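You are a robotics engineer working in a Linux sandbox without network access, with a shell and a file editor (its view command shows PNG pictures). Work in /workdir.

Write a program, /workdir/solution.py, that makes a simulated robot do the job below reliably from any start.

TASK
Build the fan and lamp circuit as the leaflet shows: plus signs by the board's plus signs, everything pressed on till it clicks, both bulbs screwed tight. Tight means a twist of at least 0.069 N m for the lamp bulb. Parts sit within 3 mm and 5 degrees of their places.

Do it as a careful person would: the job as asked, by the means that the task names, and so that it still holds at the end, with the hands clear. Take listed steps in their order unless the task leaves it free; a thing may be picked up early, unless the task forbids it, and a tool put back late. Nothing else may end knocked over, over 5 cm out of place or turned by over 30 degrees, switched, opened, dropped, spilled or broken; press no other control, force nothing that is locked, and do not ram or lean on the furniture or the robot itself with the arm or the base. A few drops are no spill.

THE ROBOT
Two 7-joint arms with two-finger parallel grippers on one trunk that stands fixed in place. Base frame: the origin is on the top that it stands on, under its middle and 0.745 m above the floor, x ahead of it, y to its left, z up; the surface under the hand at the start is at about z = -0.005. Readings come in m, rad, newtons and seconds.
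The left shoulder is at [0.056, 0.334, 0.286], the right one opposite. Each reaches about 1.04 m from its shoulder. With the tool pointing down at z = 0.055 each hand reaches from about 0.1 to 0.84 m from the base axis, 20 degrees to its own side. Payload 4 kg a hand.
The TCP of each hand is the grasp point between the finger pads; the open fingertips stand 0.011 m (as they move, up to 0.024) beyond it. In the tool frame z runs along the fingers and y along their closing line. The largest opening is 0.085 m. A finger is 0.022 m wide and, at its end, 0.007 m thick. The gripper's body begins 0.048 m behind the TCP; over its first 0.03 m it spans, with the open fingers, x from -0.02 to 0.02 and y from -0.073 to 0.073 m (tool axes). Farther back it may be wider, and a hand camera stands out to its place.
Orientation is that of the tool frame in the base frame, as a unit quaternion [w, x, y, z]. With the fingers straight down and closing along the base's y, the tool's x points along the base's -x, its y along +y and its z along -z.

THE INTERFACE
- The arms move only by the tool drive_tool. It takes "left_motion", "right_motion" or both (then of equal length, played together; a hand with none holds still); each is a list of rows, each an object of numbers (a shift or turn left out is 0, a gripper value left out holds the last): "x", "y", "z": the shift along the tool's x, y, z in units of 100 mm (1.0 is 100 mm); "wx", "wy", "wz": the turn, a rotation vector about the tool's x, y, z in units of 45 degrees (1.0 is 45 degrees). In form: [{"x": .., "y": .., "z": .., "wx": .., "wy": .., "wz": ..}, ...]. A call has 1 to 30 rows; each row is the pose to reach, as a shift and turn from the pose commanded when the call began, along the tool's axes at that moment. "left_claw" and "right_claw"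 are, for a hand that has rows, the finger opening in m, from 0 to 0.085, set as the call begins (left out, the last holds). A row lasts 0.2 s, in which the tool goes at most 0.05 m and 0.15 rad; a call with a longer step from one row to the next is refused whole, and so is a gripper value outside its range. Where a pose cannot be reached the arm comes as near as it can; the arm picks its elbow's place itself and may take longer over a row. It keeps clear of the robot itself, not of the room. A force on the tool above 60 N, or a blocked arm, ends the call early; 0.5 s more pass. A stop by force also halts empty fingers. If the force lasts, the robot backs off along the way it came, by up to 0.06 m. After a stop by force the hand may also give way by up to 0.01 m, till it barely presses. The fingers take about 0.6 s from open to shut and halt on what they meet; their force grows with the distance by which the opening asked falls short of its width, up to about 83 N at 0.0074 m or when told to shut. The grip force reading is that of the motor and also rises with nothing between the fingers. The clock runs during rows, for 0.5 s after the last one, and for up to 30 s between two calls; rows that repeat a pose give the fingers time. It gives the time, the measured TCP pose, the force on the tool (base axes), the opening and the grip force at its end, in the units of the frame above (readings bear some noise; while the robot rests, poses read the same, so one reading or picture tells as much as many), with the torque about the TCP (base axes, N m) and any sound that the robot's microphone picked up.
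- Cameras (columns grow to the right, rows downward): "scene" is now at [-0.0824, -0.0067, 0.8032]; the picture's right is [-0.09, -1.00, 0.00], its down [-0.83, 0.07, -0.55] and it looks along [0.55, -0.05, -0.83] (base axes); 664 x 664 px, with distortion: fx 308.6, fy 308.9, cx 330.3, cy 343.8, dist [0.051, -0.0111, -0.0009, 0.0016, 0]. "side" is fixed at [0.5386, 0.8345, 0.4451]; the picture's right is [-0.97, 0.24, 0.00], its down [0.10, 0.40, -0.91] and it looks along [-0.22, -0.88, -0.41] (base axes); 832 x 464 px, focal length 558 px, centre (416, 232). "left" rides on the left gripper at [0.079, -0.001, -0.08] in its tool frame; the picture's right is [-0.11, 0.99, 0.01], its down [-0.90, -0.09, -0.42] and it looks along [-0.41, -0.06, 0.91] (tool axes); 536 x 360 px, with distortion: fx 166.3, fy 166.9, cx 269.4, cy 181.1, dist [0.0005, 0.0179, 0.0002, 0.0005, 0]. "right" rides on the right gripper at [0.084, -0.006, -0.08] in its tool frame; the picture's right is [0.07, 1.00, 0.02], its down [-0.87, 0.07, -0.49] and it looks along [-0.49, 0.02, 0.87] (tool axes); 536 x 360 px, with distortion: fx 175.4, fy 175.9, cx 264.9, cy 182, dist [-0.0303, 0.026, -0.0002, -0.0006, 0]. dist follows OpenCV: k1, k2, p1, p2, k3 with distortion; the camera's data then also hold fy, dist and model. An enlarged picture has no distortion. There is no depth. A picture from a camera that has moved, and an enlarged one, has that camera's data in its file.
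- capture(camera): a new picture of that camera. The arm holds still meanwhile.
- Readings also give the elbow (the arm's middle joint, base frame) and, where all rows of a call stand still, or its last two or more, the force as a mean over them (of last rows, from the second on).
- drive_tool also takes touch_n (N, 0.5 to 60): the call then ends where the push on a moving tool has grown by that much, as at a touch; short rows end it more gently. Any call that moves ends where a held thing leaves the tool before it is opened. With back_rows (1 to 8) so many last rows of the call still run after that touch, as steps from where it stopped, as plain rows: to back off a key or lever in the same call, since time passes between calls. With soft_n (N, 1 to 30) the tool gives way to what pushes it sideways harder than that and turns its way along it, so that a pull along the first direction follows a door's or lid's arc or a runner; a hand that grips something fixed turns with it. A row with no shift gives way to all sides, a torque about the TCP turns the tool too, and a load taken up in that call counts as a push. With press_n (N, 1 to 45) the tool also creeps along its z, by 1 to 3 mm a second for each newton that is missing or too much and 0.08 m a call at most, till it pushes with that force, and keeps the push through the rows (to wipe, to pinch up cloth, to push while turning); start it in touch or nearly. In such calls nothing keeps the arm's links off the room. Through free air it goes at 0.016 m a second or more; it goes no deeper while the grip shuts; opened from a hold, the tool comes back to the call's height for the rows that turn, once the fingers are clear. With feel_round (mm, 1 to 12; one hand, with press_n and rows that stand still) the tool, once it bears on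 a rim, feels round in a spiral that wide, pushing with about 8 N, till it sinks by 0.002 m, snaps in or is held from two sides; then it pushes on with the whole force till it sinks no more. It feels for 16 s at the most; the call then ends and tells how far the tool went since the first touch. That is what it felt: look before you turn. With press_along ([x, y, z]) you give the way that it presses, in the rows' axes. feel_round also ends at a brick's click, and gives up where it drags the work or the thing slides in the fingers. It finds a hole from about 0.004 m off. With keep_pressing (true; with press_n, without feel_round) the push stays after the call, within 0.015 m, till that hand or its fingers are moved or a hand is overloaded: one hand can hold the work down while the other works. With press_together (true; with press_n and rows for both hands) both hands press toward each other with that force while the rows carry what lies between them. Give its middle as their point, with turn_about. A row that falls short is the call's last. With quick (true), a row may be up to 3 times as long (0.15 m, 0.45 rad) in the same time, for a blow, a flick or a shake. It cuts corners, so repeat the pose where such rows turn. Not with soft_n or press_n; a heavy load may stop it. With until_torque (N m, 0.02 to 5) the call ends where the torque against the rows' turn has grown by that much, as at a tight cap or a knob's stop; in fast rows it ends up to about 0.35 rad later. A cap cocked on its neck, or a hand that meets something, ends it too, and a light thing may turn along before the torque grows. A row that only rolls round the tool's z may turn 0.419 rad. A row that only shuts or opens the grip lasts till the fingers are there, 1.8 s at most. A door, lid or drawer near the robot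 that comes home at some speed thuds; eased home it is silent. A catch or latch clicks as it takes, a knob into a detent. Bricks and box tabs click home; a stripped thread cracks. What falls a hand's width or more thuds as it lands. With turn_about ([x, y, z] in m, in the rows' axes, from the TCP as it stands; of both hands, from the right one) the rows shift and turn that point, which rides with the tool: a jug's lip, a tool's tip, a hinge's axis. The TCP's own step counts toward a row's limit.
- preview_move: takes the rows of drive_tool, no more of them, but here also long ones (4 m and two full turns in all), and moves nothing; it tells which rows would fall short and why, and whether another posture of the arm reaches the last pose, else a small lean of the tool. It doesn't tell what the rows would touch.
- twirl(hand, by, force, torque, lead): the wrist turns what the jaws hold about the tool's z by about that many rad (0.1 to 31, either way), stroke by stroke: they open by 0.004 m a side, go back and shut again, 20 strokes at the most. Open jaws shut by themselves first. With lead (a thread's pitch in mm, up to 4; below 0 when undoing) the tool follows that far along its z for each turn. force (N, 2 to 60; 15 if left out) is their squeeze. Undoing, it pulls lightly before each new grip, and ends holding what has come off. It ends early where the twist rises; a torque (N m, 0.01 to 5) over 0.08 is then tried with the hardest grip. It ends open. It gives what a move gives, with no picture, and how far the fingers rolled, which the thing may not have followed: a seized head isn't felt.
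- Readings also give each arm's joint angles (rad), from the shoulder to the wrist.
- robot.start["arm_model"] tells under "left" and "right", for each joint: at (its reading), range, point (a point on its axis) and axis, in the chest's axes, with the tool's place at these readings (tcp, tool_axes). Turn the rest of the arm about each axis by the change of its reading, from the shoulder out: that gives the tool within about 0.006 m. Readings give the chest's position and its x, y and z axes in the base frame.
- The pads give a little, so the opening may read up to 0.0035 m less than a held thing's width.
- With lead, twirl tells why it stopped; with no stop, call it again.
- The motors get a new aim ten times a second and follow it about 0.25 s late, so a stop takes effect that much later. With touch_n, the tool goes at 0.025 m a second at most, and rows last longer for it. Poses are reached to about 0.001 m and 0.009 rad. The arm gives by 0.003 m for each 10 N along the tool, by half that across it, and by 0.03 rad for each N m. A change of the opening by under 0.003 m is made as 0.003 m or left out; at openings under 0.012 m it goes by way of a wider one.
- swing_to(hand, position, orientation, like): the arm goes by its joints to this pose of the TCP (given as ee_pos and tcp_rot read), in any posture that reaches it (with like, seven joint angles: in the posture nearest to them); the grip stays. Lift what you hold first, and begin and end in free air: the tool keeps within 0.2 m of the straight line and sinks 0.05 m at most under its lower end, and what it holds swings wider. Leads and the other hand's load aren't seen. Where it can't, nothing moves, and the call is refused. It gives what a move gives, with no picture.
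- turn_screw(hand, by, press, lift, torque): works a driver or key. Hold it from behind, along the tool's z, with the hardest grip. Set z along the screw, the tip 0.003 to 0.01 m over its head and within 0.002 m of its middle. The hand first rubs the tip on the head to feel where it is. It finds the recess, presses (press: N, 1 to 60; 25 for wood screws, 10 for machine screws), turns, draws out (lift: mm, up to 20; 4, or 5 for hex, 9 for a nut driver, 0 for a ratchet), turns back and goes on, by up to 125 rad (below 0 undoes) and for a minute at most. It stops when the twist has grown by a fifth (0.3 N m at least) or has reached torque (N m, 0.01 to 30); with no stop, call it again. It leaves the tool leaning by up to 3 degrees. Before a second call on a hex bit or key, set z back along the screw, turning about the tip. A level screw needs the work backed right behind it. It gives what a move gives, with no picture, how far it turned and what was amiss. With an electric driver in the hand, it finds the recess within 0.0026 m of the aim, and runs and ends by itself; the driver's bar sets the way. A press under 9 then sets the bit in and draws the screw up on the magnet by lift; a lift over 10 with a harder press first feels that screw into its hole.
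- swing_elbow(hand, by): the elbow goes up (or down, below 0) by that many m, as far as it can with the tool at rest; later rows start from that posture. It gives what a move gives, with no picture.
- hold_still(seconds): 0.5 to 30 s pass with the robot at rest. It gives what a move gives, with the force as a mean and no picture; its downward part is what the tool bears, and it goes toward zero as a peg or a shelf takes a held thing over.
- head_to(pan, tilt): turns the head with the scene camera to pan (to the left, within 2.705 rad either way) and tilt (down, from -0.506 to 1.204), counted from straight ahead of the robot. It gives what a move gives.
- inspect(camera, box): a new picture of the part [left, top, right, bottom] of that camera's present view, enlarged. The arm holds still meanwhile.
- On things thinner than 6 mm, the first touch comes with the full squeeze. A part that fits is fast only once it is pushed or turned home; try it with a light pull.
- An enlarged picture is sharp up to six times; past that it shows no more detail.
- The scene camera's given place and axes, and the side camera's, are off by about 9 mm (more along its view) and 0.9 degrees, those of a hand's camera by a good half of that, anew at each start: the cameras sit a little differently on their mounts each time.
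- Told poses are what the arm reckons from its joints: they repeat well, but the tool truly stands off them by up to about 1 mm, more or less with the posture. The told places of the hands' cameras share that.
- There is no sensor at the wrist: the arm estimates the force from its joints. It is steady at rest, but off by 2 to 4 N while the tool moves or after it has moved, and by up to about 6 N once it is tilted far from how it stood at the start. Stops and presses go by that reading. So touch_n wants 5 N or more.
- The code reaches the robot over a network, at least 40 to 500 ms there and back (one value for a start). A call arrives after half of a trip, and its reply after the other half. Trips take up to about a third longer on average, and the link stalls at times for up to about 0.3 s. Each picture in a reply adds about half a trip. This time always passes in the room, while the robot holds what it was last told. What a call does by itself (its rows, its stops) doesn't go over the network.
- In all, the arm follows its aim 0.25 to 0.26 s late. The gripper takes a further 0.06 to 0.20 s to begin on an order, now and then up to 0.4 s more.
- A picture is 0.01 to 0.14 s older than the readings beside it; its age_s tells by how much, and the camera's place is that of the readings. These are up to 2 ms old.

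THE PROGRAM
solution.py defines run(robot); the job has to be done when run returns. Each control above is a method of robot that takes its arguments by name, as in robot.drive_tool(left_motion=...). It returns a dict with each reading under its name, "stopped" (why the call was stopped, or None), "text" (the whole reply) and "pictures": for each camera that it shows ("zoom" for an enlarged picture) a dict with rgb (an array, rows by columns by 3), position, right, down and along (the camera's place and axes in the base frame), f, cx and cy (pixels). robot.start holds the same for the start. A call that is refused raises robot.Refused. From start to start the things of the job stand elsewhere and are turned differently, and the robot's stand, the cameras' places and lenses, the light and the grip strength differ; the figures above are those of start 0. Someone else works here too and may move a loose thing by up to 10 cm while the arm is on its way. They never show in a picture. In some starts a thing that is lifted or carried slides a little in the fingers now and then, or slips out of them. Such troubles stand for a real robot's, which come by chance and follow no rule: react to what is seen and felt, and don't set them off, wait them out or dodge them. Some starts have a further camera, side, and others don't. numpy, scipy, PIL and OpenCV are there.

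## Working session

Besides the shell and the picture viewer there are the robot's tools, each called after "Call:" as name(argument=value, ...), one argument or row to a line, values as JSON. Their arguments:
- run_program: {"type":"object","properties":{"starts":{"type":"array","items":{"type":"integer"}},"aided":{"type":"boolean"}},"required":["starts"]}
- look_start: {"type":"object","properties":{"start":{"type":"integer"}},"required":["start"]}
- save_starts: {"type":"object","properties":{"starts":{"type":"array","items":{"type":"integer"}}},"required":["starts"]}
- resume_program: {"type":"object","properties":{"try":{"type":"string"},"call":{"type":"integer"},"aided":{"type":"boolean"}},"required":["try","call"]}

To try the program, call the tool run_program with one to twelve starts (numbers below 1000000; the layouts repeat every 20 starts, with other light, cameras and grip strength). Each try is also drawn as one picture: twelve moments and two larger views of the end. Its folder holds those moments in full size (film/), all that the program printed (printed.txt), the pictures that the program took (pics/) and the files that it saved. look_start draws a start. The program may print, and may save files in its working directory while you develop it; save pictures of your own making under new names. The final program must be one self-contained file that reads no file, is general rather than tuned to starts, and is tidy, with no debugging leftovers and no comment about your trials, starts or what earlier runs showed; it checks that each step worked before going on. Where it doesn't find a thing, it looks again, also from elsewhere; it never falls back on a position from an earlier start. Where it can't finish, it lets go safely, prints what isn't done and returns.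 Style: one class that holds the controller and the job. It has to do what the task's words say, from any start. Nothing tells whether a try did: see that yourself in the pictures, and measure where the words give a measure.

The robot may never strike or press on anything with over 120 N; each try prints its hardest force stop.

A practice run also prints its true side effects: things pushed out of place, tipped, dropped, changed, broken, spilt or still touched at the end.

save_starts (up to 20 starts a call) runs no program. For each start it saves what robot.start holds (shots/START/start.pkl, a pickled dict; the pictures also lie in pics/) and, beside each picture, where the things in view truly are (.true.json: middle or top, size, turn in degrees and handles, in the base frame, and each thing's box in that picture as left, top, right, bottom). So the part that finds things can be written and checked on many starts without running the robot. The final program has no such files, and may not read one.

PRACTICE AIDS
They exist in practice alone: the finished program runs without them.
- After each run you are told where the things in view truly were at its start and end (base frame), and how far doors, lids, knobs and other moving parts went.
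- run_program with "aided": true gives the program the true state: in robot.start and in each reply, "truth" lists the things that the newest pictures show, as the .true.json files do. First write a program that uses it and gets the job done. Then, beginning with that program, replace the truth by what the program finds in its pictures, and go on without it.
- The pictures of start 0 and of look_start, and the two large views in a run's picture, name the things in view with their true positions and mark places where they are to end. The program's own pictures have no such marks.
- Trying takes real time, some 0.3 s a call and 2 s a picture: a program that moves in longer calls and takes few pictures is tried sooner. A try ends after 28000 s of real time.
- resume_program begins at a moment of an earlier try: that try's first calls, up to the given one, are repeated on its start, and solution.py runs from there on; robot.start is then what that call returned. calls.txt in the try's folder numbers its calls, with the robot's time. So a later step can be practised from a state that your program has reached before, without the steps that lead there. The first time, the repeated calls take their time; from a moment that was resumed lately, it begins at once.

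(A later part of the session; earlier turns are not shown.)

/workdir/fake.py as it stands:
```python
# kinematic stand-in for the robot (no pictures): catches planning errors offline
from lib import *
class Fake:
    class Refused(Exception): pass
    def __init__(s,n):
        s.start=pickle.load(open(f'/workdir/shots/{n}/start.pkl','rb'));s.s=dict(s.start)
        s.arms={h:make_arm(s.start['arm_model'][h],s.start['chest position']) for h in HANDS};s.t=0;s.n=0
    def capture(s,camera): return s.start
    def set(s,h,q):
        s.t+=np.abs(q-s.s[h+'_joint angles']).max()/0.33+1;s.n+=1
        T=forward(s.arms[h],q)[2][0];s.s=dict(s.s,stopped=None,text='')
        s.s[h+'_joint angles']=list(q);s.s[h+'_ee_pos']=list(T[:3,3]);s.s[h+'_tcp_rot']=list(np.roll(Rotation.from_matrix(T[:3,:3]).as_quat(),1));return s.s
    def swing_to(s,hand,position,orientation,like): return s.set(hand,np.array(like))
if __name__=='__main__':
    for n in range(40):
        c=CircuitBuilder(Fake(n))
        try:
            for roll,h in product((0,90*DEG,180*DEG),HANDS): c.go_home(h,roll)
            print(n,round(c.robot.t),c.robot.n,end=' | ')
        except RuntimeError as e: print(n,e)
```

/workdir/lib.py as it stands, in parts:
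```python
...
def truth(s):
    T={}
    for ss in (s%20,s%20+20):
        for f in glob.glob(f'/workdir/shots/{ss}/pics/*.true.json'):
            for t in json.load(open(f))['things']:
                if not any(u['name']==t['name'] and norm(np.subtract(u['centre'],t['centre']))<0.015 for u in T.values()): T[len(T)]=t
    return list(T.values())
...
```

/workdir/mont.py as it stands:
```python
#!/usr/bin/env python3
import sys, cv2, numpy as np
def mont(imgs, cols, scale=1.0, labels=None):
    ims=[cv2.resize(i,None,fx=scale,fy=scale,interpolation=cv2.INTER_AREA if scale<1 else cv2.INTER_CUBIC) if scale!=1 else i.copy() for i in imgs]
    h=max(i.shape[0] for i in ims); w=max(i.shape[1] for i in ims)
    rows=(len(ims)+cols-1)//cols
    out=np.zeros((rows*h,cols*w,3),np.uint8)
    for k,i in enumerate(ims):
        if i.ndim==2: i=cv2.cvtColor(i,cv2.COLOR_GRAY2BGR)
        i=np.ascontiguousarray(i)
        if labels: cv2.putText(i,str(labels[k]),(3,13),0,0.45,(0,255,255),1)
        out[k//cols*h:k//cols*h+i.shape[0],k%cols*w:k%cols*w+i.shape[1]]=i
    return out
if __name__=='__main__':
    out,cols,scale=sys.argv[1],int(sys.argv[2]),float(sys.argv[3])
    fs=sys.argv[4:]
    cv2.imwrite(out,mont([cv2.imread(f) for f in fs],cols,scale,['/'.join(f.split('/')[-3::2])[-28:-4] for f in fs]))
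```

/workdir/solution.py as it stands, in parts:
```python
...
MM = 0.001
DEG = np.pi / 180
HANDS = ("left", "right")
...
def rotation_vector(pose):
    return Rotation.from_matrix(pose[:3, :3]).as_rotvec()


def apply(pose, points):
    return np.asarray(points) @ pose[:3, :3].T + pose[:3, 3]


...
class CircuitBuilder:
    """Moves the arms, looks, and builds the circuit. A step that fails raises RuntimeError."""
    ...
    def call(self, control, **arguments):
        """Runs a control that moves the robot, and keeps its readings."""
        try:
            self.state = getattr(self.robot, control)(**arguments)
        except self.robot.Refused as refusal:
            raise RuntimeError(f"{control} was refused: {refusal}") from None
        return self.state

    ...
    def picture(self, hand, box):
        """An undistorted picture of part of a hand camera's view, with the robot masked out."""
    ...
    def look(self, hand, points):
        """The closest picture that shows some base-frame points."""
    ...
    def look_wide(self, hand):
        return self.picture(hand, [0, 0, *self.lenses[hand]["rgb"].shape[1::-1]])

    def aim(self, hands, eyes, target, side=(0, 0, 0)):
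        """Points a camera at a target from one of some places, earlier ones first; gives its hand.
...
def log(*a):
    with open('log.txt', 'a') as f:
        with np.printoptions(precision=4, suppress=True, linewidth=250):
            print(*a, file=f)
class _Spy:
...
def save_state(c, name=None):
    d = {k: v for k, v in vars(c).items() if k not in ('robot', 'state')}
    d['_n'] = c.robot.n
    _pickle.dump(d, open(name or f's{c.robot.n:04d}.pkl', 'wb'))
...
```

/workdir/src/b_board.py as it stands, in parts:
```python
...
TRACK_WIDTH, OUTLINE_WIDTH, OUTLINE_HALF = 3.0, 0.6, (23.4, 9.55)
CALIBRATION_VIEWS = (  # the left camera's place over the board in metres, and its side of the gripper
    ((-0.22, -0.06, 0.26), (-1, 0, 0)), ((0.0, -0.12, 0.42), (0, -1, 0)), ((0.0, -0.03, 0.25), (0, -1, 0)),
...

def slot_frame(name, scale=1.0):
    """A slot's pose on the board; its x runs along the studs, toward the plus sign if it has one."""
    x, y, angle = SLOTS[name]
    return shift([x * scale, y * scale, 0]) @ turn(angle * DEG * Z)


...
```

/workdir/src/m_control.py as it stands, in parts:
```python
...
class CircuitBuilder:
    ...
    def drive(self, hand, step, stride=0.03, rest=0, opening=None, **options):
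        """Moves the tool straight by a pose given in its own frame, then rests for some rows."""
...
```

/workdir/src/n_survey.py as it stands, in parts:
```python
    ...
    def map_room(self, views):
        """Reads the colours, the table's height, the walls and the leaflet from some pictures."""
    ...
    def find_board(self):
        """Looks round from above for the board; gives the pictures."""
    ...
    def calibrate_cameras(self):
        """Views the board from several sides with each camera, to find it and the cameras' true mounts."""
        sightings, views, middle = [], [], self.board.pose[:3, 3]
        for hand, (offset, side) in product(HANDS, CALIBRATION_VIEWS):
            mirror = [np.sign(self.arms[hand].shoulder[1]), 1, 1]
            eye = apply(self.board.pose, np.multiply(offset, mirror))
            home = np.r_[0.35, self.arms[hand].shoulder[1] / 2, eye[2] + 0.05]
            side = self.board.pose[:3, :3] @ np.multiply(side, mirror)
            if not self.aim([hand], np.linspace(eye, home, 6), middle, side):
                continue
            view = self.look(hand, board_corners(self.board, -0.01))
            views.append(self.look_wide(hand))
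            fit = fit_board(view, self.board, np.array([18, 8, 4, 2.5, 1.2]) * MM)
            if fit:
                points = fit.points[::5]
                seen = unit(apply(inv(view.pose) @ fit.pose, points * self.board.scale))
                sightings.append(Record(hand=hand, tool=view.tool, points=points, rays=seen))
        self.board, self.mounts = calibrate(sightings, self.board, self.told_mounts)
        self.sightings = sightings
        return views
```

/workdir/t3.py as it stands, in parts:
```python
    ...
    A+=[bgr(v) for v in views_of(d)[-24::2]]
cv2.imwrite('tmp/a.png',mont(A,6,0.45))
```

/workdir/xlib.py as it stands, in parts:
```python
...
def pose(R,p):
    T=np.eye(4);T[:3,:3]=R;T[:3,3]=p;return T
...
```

Call:
resume_program(
  try="010_start0",
  call=172,
  aided=true,
)

```text
start 0: the program ran to its end; ended at 514 s after 81 calls; force stops 0; side effects: none; picture: runs/011_start0/film.png
truly, at the start (base frame, m): bridge block middle [0.368, 0.147, 0.003], turned 83.0 degrees; bridge block middle [0.254, -0.3, 0.003], turned -177.0 degrees; bridge block middle [0.325, 0.389, 0.003], turned 108.0 degrees; fuse block middle [0.465, 0.152, 0.005], turned 81.0 degrees; diode block middle [0.268, -0.368, 0.005], turned -16.0 degrees; resistor block middle [0.107, 0.06, 0.005], turned 176.0 degrees; resistor block middle [0.388, -0.279, 0.005], turned 159.0 degrees; capacitor block middle [0.252, 0.312, 0.005], turned -75.0 degrees; buzzer block middle [0.46, -0.482, 0.007], turned 164.0 degrees; lamp block middle [0.534, 0.287, 0.007], turned 124.0 degrees; lamp block middle [0.114, -0.219, 0.007], turned 63.0 degrees; motor block middle [0.22, 0.151, 0.005], turned 46.0 degrees; lamp bulb middle [0.589, -0.29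, 0.005], turned -57.0 degrees; lamp bulb middle [0.267, 0.267, 0.005], turned 99.0 degrees; fan middle [0.236, -0.236, 0.007], turned -131.0 degrees; power pack middle [0.201, 0.199, 0.009], turned -83.0 degrees
truly, at the end (base frame, m): bridge block middle [0.402, -0.013, 0.016], turned 90.0 degrees; bridge block middle [0.254, -0.3, 0.003], turned -177.0 degrees; bridge block middle [0.325, 0.389, 0.003], turned 108.0 degrees; fuse block middle [0.465, 0.152, 0.005], turned 81.0 degrees; diode block middle [0.268, -0.368, 0.005], turned -16.0 degrees; resistor block middle [0.107, 0.06, 0.005], turned 176.0 degrees; resistor block middle [0.388, -0.279, 0.005], turned 159.0 degrees; capacitor block middle [0.252, 0.312, 0.005], turned -75.0 degrees; buzzer block middle [0.46, -0.482, 0.007], turned 164.0 degrees; lamp block middle [0.534, 0.287, 0.007], turned 124.0 degrees; lamp block middle [0.114, -0.219, 0.007], turned 63.0 degrees; motor block middle [0.22, 0.151, 0.005], turned 46.0 degrees; lamp bulb middle [0.589, -0.29, 0.005], turned -57.0 degrees; lamp bulb middle [0.267, 0.267, 0.005], turned 99.0 degrees; fan middle [0.236, -0.236, 0.007], turned -131.0 degrees; power pack middle [0.201, 0.199, 0.009], turned -83.0 degrees
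```

```bash
cd /workdir && grep -v 'picture\|swing' runs/011_start0/log.txt | cut -c1-330 | head -22; grep  '=====\|feel_r\|^->' runs/011_start0/log.txt | tail -21 | cut -c1-400
```

```text
  #174 t=368.8 drive L d=[-0.0,0.0,60.0] n=2 p=[0.4027,-0.0124,0.0566] F=[-2.7,1.8,-1.5] w=0.0354 g=0.0
  #175 t=369.7 drive L d=[0.0,0.0,20.0] n=1 p=[0.4019,-0.0131,0.0358] F=[-0.6,0.3,0.6] w=0.0354 g=0.1
err [-0.1861 -0.1633  0.5037] [ 0.1621  0.0008 -0.0782]
  #176 t=371.1 drive L claw=0.0 d=[0.0,0.0,0.0] n=1 p=[0.402,-0.0131,0.0361] F=[-0.9,0.9,0.7] w=0.0207 g=82.4
grip [-0.187  -0.0633  0.2037]
  #177 t=372.8 drive L d=[-0.0,-0.0,-4.0] n=4 p=[0.4018,-0.0132,0.0387] F=[0.1,-0.8,-6.2] w=0.0207 g=82.4
  #178 t=374.3 drive L d=[-0.0,-0.0,-4.0] n=4 p=[0.4023,-0.0131,0.0443] F=[-3.3,1.4,-2.3] w=0.0207 g=82.2 | heard: pop
  #179 t=375.9 drive L d=[-0.0,-0.0,-4.0] n=4 p=[0.4024,-0.0129,0.0481] F=[-1.8,1.6,-2.5] w=0.0207 g=82.5
  #180 t=377.5 drive L d=[-0.0,-0.0,-4.0] n=4 p=[0.4021,-0.0129,0.0528] F=[-2.4,-0.1,-0.8] w=0.0207 g=83.0
  #181 t=378.5 drive L d=[0.0,-0.1,-25.0] n=1 p=[0.4017,-0.0129,0.0774] F=[-1.6,-0.1,-0.3] w=0.0207 g=82.2
  #183 t=381.4 drive L d=[0.0,0.0,10.5] n=1 p=[0.4019,-0.014,0.048] F=[-3.6,0.7,-1.8] w=0.0207 g=83.0
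===== 0 0 0 2 [ -1.086   -0.1722 -11.6963]
  #184 t=385.3 drive L press_n=38 feel_round=2 d=[0.0,0.0,0.0] n=5 p=[0.4022,-0.0131,0.0361] F=[-2.0,0.6,2.4] w=0.0207 g=82.4 STOP stopped in row 5 (left hand): it sank and bears again, or is held from two sides | the left tool went since the first touch: [-0.0003, 0.0001, -0.0043] / heard: snap
-> [-0.189   0.1367  0.2037] [ 0.0814 -0.0806 -0.0782]
  #185 t=386.9 drive L d=[-0.0,-0.0,-4.0] n=4 p=[0.4018,-0.013,0.0376] F=[-1.8,-0.5,-3.4] w=0.0207 g=83.0
  #186 t=389.2 drive L d=[-0.0,-0.0,-4.0] n=4 p=[0.4024,-0.0129,0.0434] F=[-2.2,-1.2,0.0] w=0.0207 g=82.5 | heard: pop
  #187 t=390.8 drive L d=[-0.0,-0.0,-4.0] n=4 p=[0.4021,-0.0117,0.0471] F=[-1.9,0.9,-0.6] w=0.0207 g=82.5
  #188 t=392.3 drive L d=[-0.0,-0.0,-4.0] n=4 p=[0.4019,-0.0124,0.0512] F=[-1.7,1.3,-1.4] w=0.0207 g=83.0
  #189 t=393.3 drive L d=[-0.0,-0.0,-25.0] n=1 p=[0.4023,-0.0122,0.076] F=[-3.6,0.7,-2.0] w=0.0207 g=82.7
  #191 t=395.4 drive L d=[0.0,0.0,10.5] n=1 p=[0.4022,-0.0118,0.0476] F=[-3.2,-0.1,0.0] w=0.0207 g=82.7
===== 1 0 0 2 [  1.1109   0.1497 -11.2963]
  #192 t=399.3 drive L press_n=38 feel_round=2 d=[0.0,0.0,0.0] n=5 p=[0.4023,-0.0132,0.0362] F=[-2.1,-2.0,-0.8] w=0.0207 g=82.6 STOP stopped in row 5 (left hand): it sank and bears again, or is held from two sides | the left tool went since the first touch: [-0.0001, -0.0001, -0.0045] / heard: snap
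===== 0 1 0 2 [ -0.099    1.1377 -10.9963]
  #200 t=413.9 drive L press_n=38 feel_round=2 d=[0.0,0.0,0.0] n=5 p=[0.402,-0.0132,0.0362] F=[-2.5,0.7,2.0] w=0.0207 g=82.8 STOP stopped in row 5 (left hand): it sank and bears again, or is held from two sides | the left tool went since the first touch: [-0.0013, 0.0, -0.0079] / heard: snap
-> [-0.287  -0.0643  0.1037] [ 0.0822 -0.2427 -0.0782]
===== -1.5 -1 0 3 [ -1.479   -0.8762 -11.3963]
  #208 t=427.3 drive L press_n=38 feel_round=3 d=[0.0,0.0,0.0] n=5 p=[0.402,-0.0131,0.0362] F=[-2.8,0.3,1.5] w=0.0207 g=82.5 STOP stopped in row 5 (left hand): it sank and bears again, or is held from two sides | the left tool went since the first touch: [0.0003, 0.0, -0.0042] / heard: snap
-> [-0.187  -0.0633  0.1037] [ 0.0814 -0.0806  0.0839]
===== 2 0 0 4 [  3.0178  -0.5314 -10.7963]
  #216 t=440.8 drive L press_n=38 feel_round=4 d=[0.0,0.0,0.0] n=5 p=[0.4021,-0.0129,0.0361] F=[-2.8,-0.3,2.0] w=0.0207 g=83.3 STOP stopped in row 5 (left hand): it sank and bears again, or is held from two sides | the left tool went since the first touch: [-0.0002, -0.0018, -0.008] / heard: snap
-> [0.0119 0.0387 0.2037] [ 0.0822 -0.2427 -0.0782]
===== 0 0 1 3 [  0.4109   0.1427 -11.1963]
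  #224 t=458.1 drive L press_n=38 feel_round=3 d=[0.0,0.0,0.0] n=5 p=[0.402,-0.0129,0.0361] F=[-2.4,-0.3,1.3] w=0.0207 g=82.1 STOP stopped in row 5 (left hand): it sank and bears again, or is held from two sides | the left tool went since the first touch: [-0.0003, 0.0002, -0.0073] / heard: snap
-> [ 0.0129 -0.0613  0.2037] [ 0.1637 -0.3234  0.246 ]
===== 0.5 0 -2 3 [  1.1089   0.3496 -11.1963]
  #232 t=476.0 drive L press_n=38 feel_round=3 d=[0.0,0.0,0.0] n=5 p=[0.4022,-0.013,0.0359] F=[-1.4,0.8,1.3] w=0.0207 g=82.4 STOP stopped in row 5 (left hand): it sank and bears again, or is held from two sides | the left tool went since the first touch: [-0.0001, 0.0, -0.0074] / heard: snap
-> [-0.089   0.1377  0.4037] [ 0.0016 -0.3242 -0.0782]
===== 0 0 3 3 [  0.6079   0.4447 -10.9963]
  #240 t=493.7 drive L press_n=38 feel_round=3 d=[0.0,0.0,0.0] n=5 p=[0.402,-0.0131,0.0361] F=[-2.8,1.1,1.9] w=0.0207 g=82.6 STOP stopped in row 5 (left hand): it sank and bears again, or is held from two sides | the left tool went since the first touch: [-0.0003, 0.0001, -0.0076] / heard: snap
-> [-0.187  -0.0633  0.2037] [ 0.3255 -0.3223  0.1652]
===== 3 1 0 5 [  2.7019   1.0655 -10.8963]
  #248 t=508.7 drive L press_n=38 feel_round=5 d=[0.0,0.0,0.0] n=5 p=[0.4018,-0.013,0.0362] F=[-1.7,0.3,1.7] w=0.0207 g=83.1 STOP stopped in row 5 (left hand): it sank and bears again, or is held from two sides | the left tool went since the first touch: [-0.0018, -0.0032, -0.0081] / heard: snap
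-> [-0.0851 -0.2623  0.1037] [ 0.0822 -0.2425  0.1652]
```

```bash
cd /workdir
python3 - <<'EOF'
from lib import *
im=np.full((500,1100,3),255,np.uint8)
P=lambda p:(int(500-p[1]*550),int(420-p[0]*550))
for s in range(20):
    T=truth(s);print(s,len(T),end='; ')
    for t in T:
        c=(0,0,255) if t.get('tilt',0)>45 else (0,150,0) if t['name']=='fan' else (0,0,0)
        cv2.circle(im,P(t['centre']),3,c,-1)
for p in ((0.06,.33),(0.06,-.33),(0,0)):cv2.circle(im,P(p),30,(255,0,0),1)
for y in np.arange(-1,1,.2):cv2.putText(im,f'{y:.1f}',P((-0.13,y)),0,.4,(0,0,0))
for x in np.arange(0,.8,.2):cv2.putText(im,f'{x:.1f}',P((x,.88)),0,.4,(0,0,0))
cv2.imwrite('tmp/a.png',im)
EOF
```

```text
0 16; 1 16; 2 16; 3 16; 4 16; 5 16; 6 17; 7 16; 8 16; 9 16; 10 16; 11 16; 12 16; 13 16; 14 16; 15 16; 16 16; 17 16; 18 16; 19 16; 
```

View /workdir/tmp/a.png

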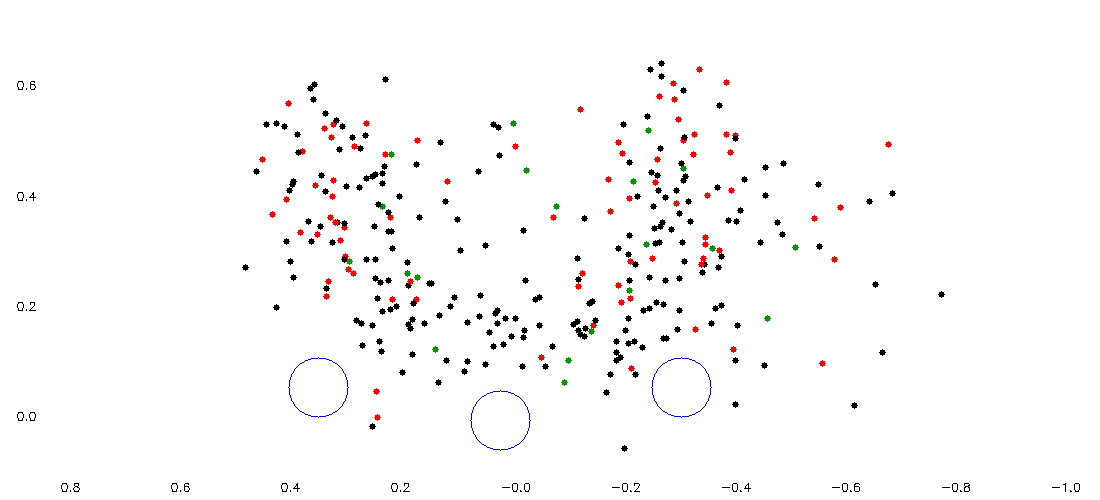

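```bash
cd /workdir && python3 - <<'EOF'
s=open('src/b_board.py').read()
a=s.index("CALIBRATION_VIEWS");b=s.index("\n\ndef slot_frame")
s=s[:a]+'''# For the left camera, in metres on the board: its place, the x it aims at, its side of the gripper.
CALIBRATION_VIEWS = (
    ((-0.22, -0.06, 0.26), 0.06, -X), ((-0.03, -0.1, 0.4), -0.25, -Y), ((-0.08, -0.05, 0.25), 0.14, -Y),
    ((0.2, -0.04, 0.28), -0.06, X), ((0.05, 0.03, 0.3), -0.17, Y), ((-0.02, -0.02, 0.3), -0.08, -X))
'''+s[b:]
open('src/b_board.py','w').write(s)
s=open('src/n_survey.py').read()
s=s.replace("sightings, views, middle = [], [], self.board.pose[:3, 3]","sightings, views = [], []")
s=s.replace("for hand, (offset, side) in","for hand, (offset, ahead, side) in")
s=s.replace("            eye = apply(self.board.pose, np.multiply(offset, mirror))\n","            eye, target = apply(self.board.pose, np.multiply([offset, ahead * X], mirror))\n")
s=s.replace("            side = self.board.pose[:3, :3] @ np.multiply(side, mirror)\n","")
s=s.replace("np.linspace(eye, home, 6), middle, side)","np.linspace(eye, home, 6), target, self.board.pose[:3, :3] @ (side * mirror))")
open('src/n_survey.py','w').write(s)
EOF
cat > x3.py <<'EOF'
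def run(robot):
    c=CircuitBuilder(_Spy(robot))
    views=c.find_board();log('board',c.board.pose[:3,3],c.board.scale)
    c.map_room(views)
    views+=c.calibrate_cameras();log('board',c.board.pose[:3,3],c.board.scale,len(c.sightings))
    c.map_room(views)
    for h in HANDS: log(h,(c.mounts[h]-c.told_mounts[h])[:3,3]/MM,rotation_vector(inv(c.told_mounts[h])@c.mounts[h])/DEG)
    c.index=[('wide',v.n) for v in views];b=c.board
    for x,y in ((-.32,.13),(-.3,-.15),(0,-.2),(.3,-.15),(.32,.13)):
        t=apply(b.pose,[x,y,-0.013])
        try:
            h=c.aim(HANDS,np.linspace(t+.36*Z,[.33,t[1]*.7,.42],5),t)
        except RuntimeError as e:
            log('FAIL',e);continue
        if not h: log('no station',x,y);continue
        v=c.look_wide(h);c.index.append(('wide',v.n));TT=c.robot.truth
        for l,u in product((0,246),(0,130)): c.index.append(('tile',c.picture(h,[l,u,l+290,u+194]).n))
        for q in TT:
            p=np.array(q['centre'])
            if norm((p-v.pose[:3,3])[:2])<.27 and q['name']!='leaflet':
                c.index.append(('zoom',c.look(h,p+np.array([[i,j,0] for i,j in((1,0),(-1,0),(0,1),(0,-1))])*.065).n,q))
    h=c.aim(HANDS,[apply(b.pose,[x,y,0.34]) for y in(-0.03,0.05) for x in (0,-0.1,0.1,-0.2)],apply(b.pose,[0,0.23,0.12]),-b.pose[:3,1])
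    if h:
        for a,e in((-.24,.01),(-.01,.24)):
          for yz in (((.14,0),(.23,.14)),((.21,.11),(.3,.25))): c.index.append(('leaflet',c.look(h,apply(b.pose,[[x,y,z] for x in(a,e) for y,z in yz])).n))
    c.call('hold_still',seconds=0.5)
    save_state(c)
    log('real',_time.time()-_T0,c.robot.real)
EOF
cat src/*.py x3.py > solution.py
```

```text
(no output)
```

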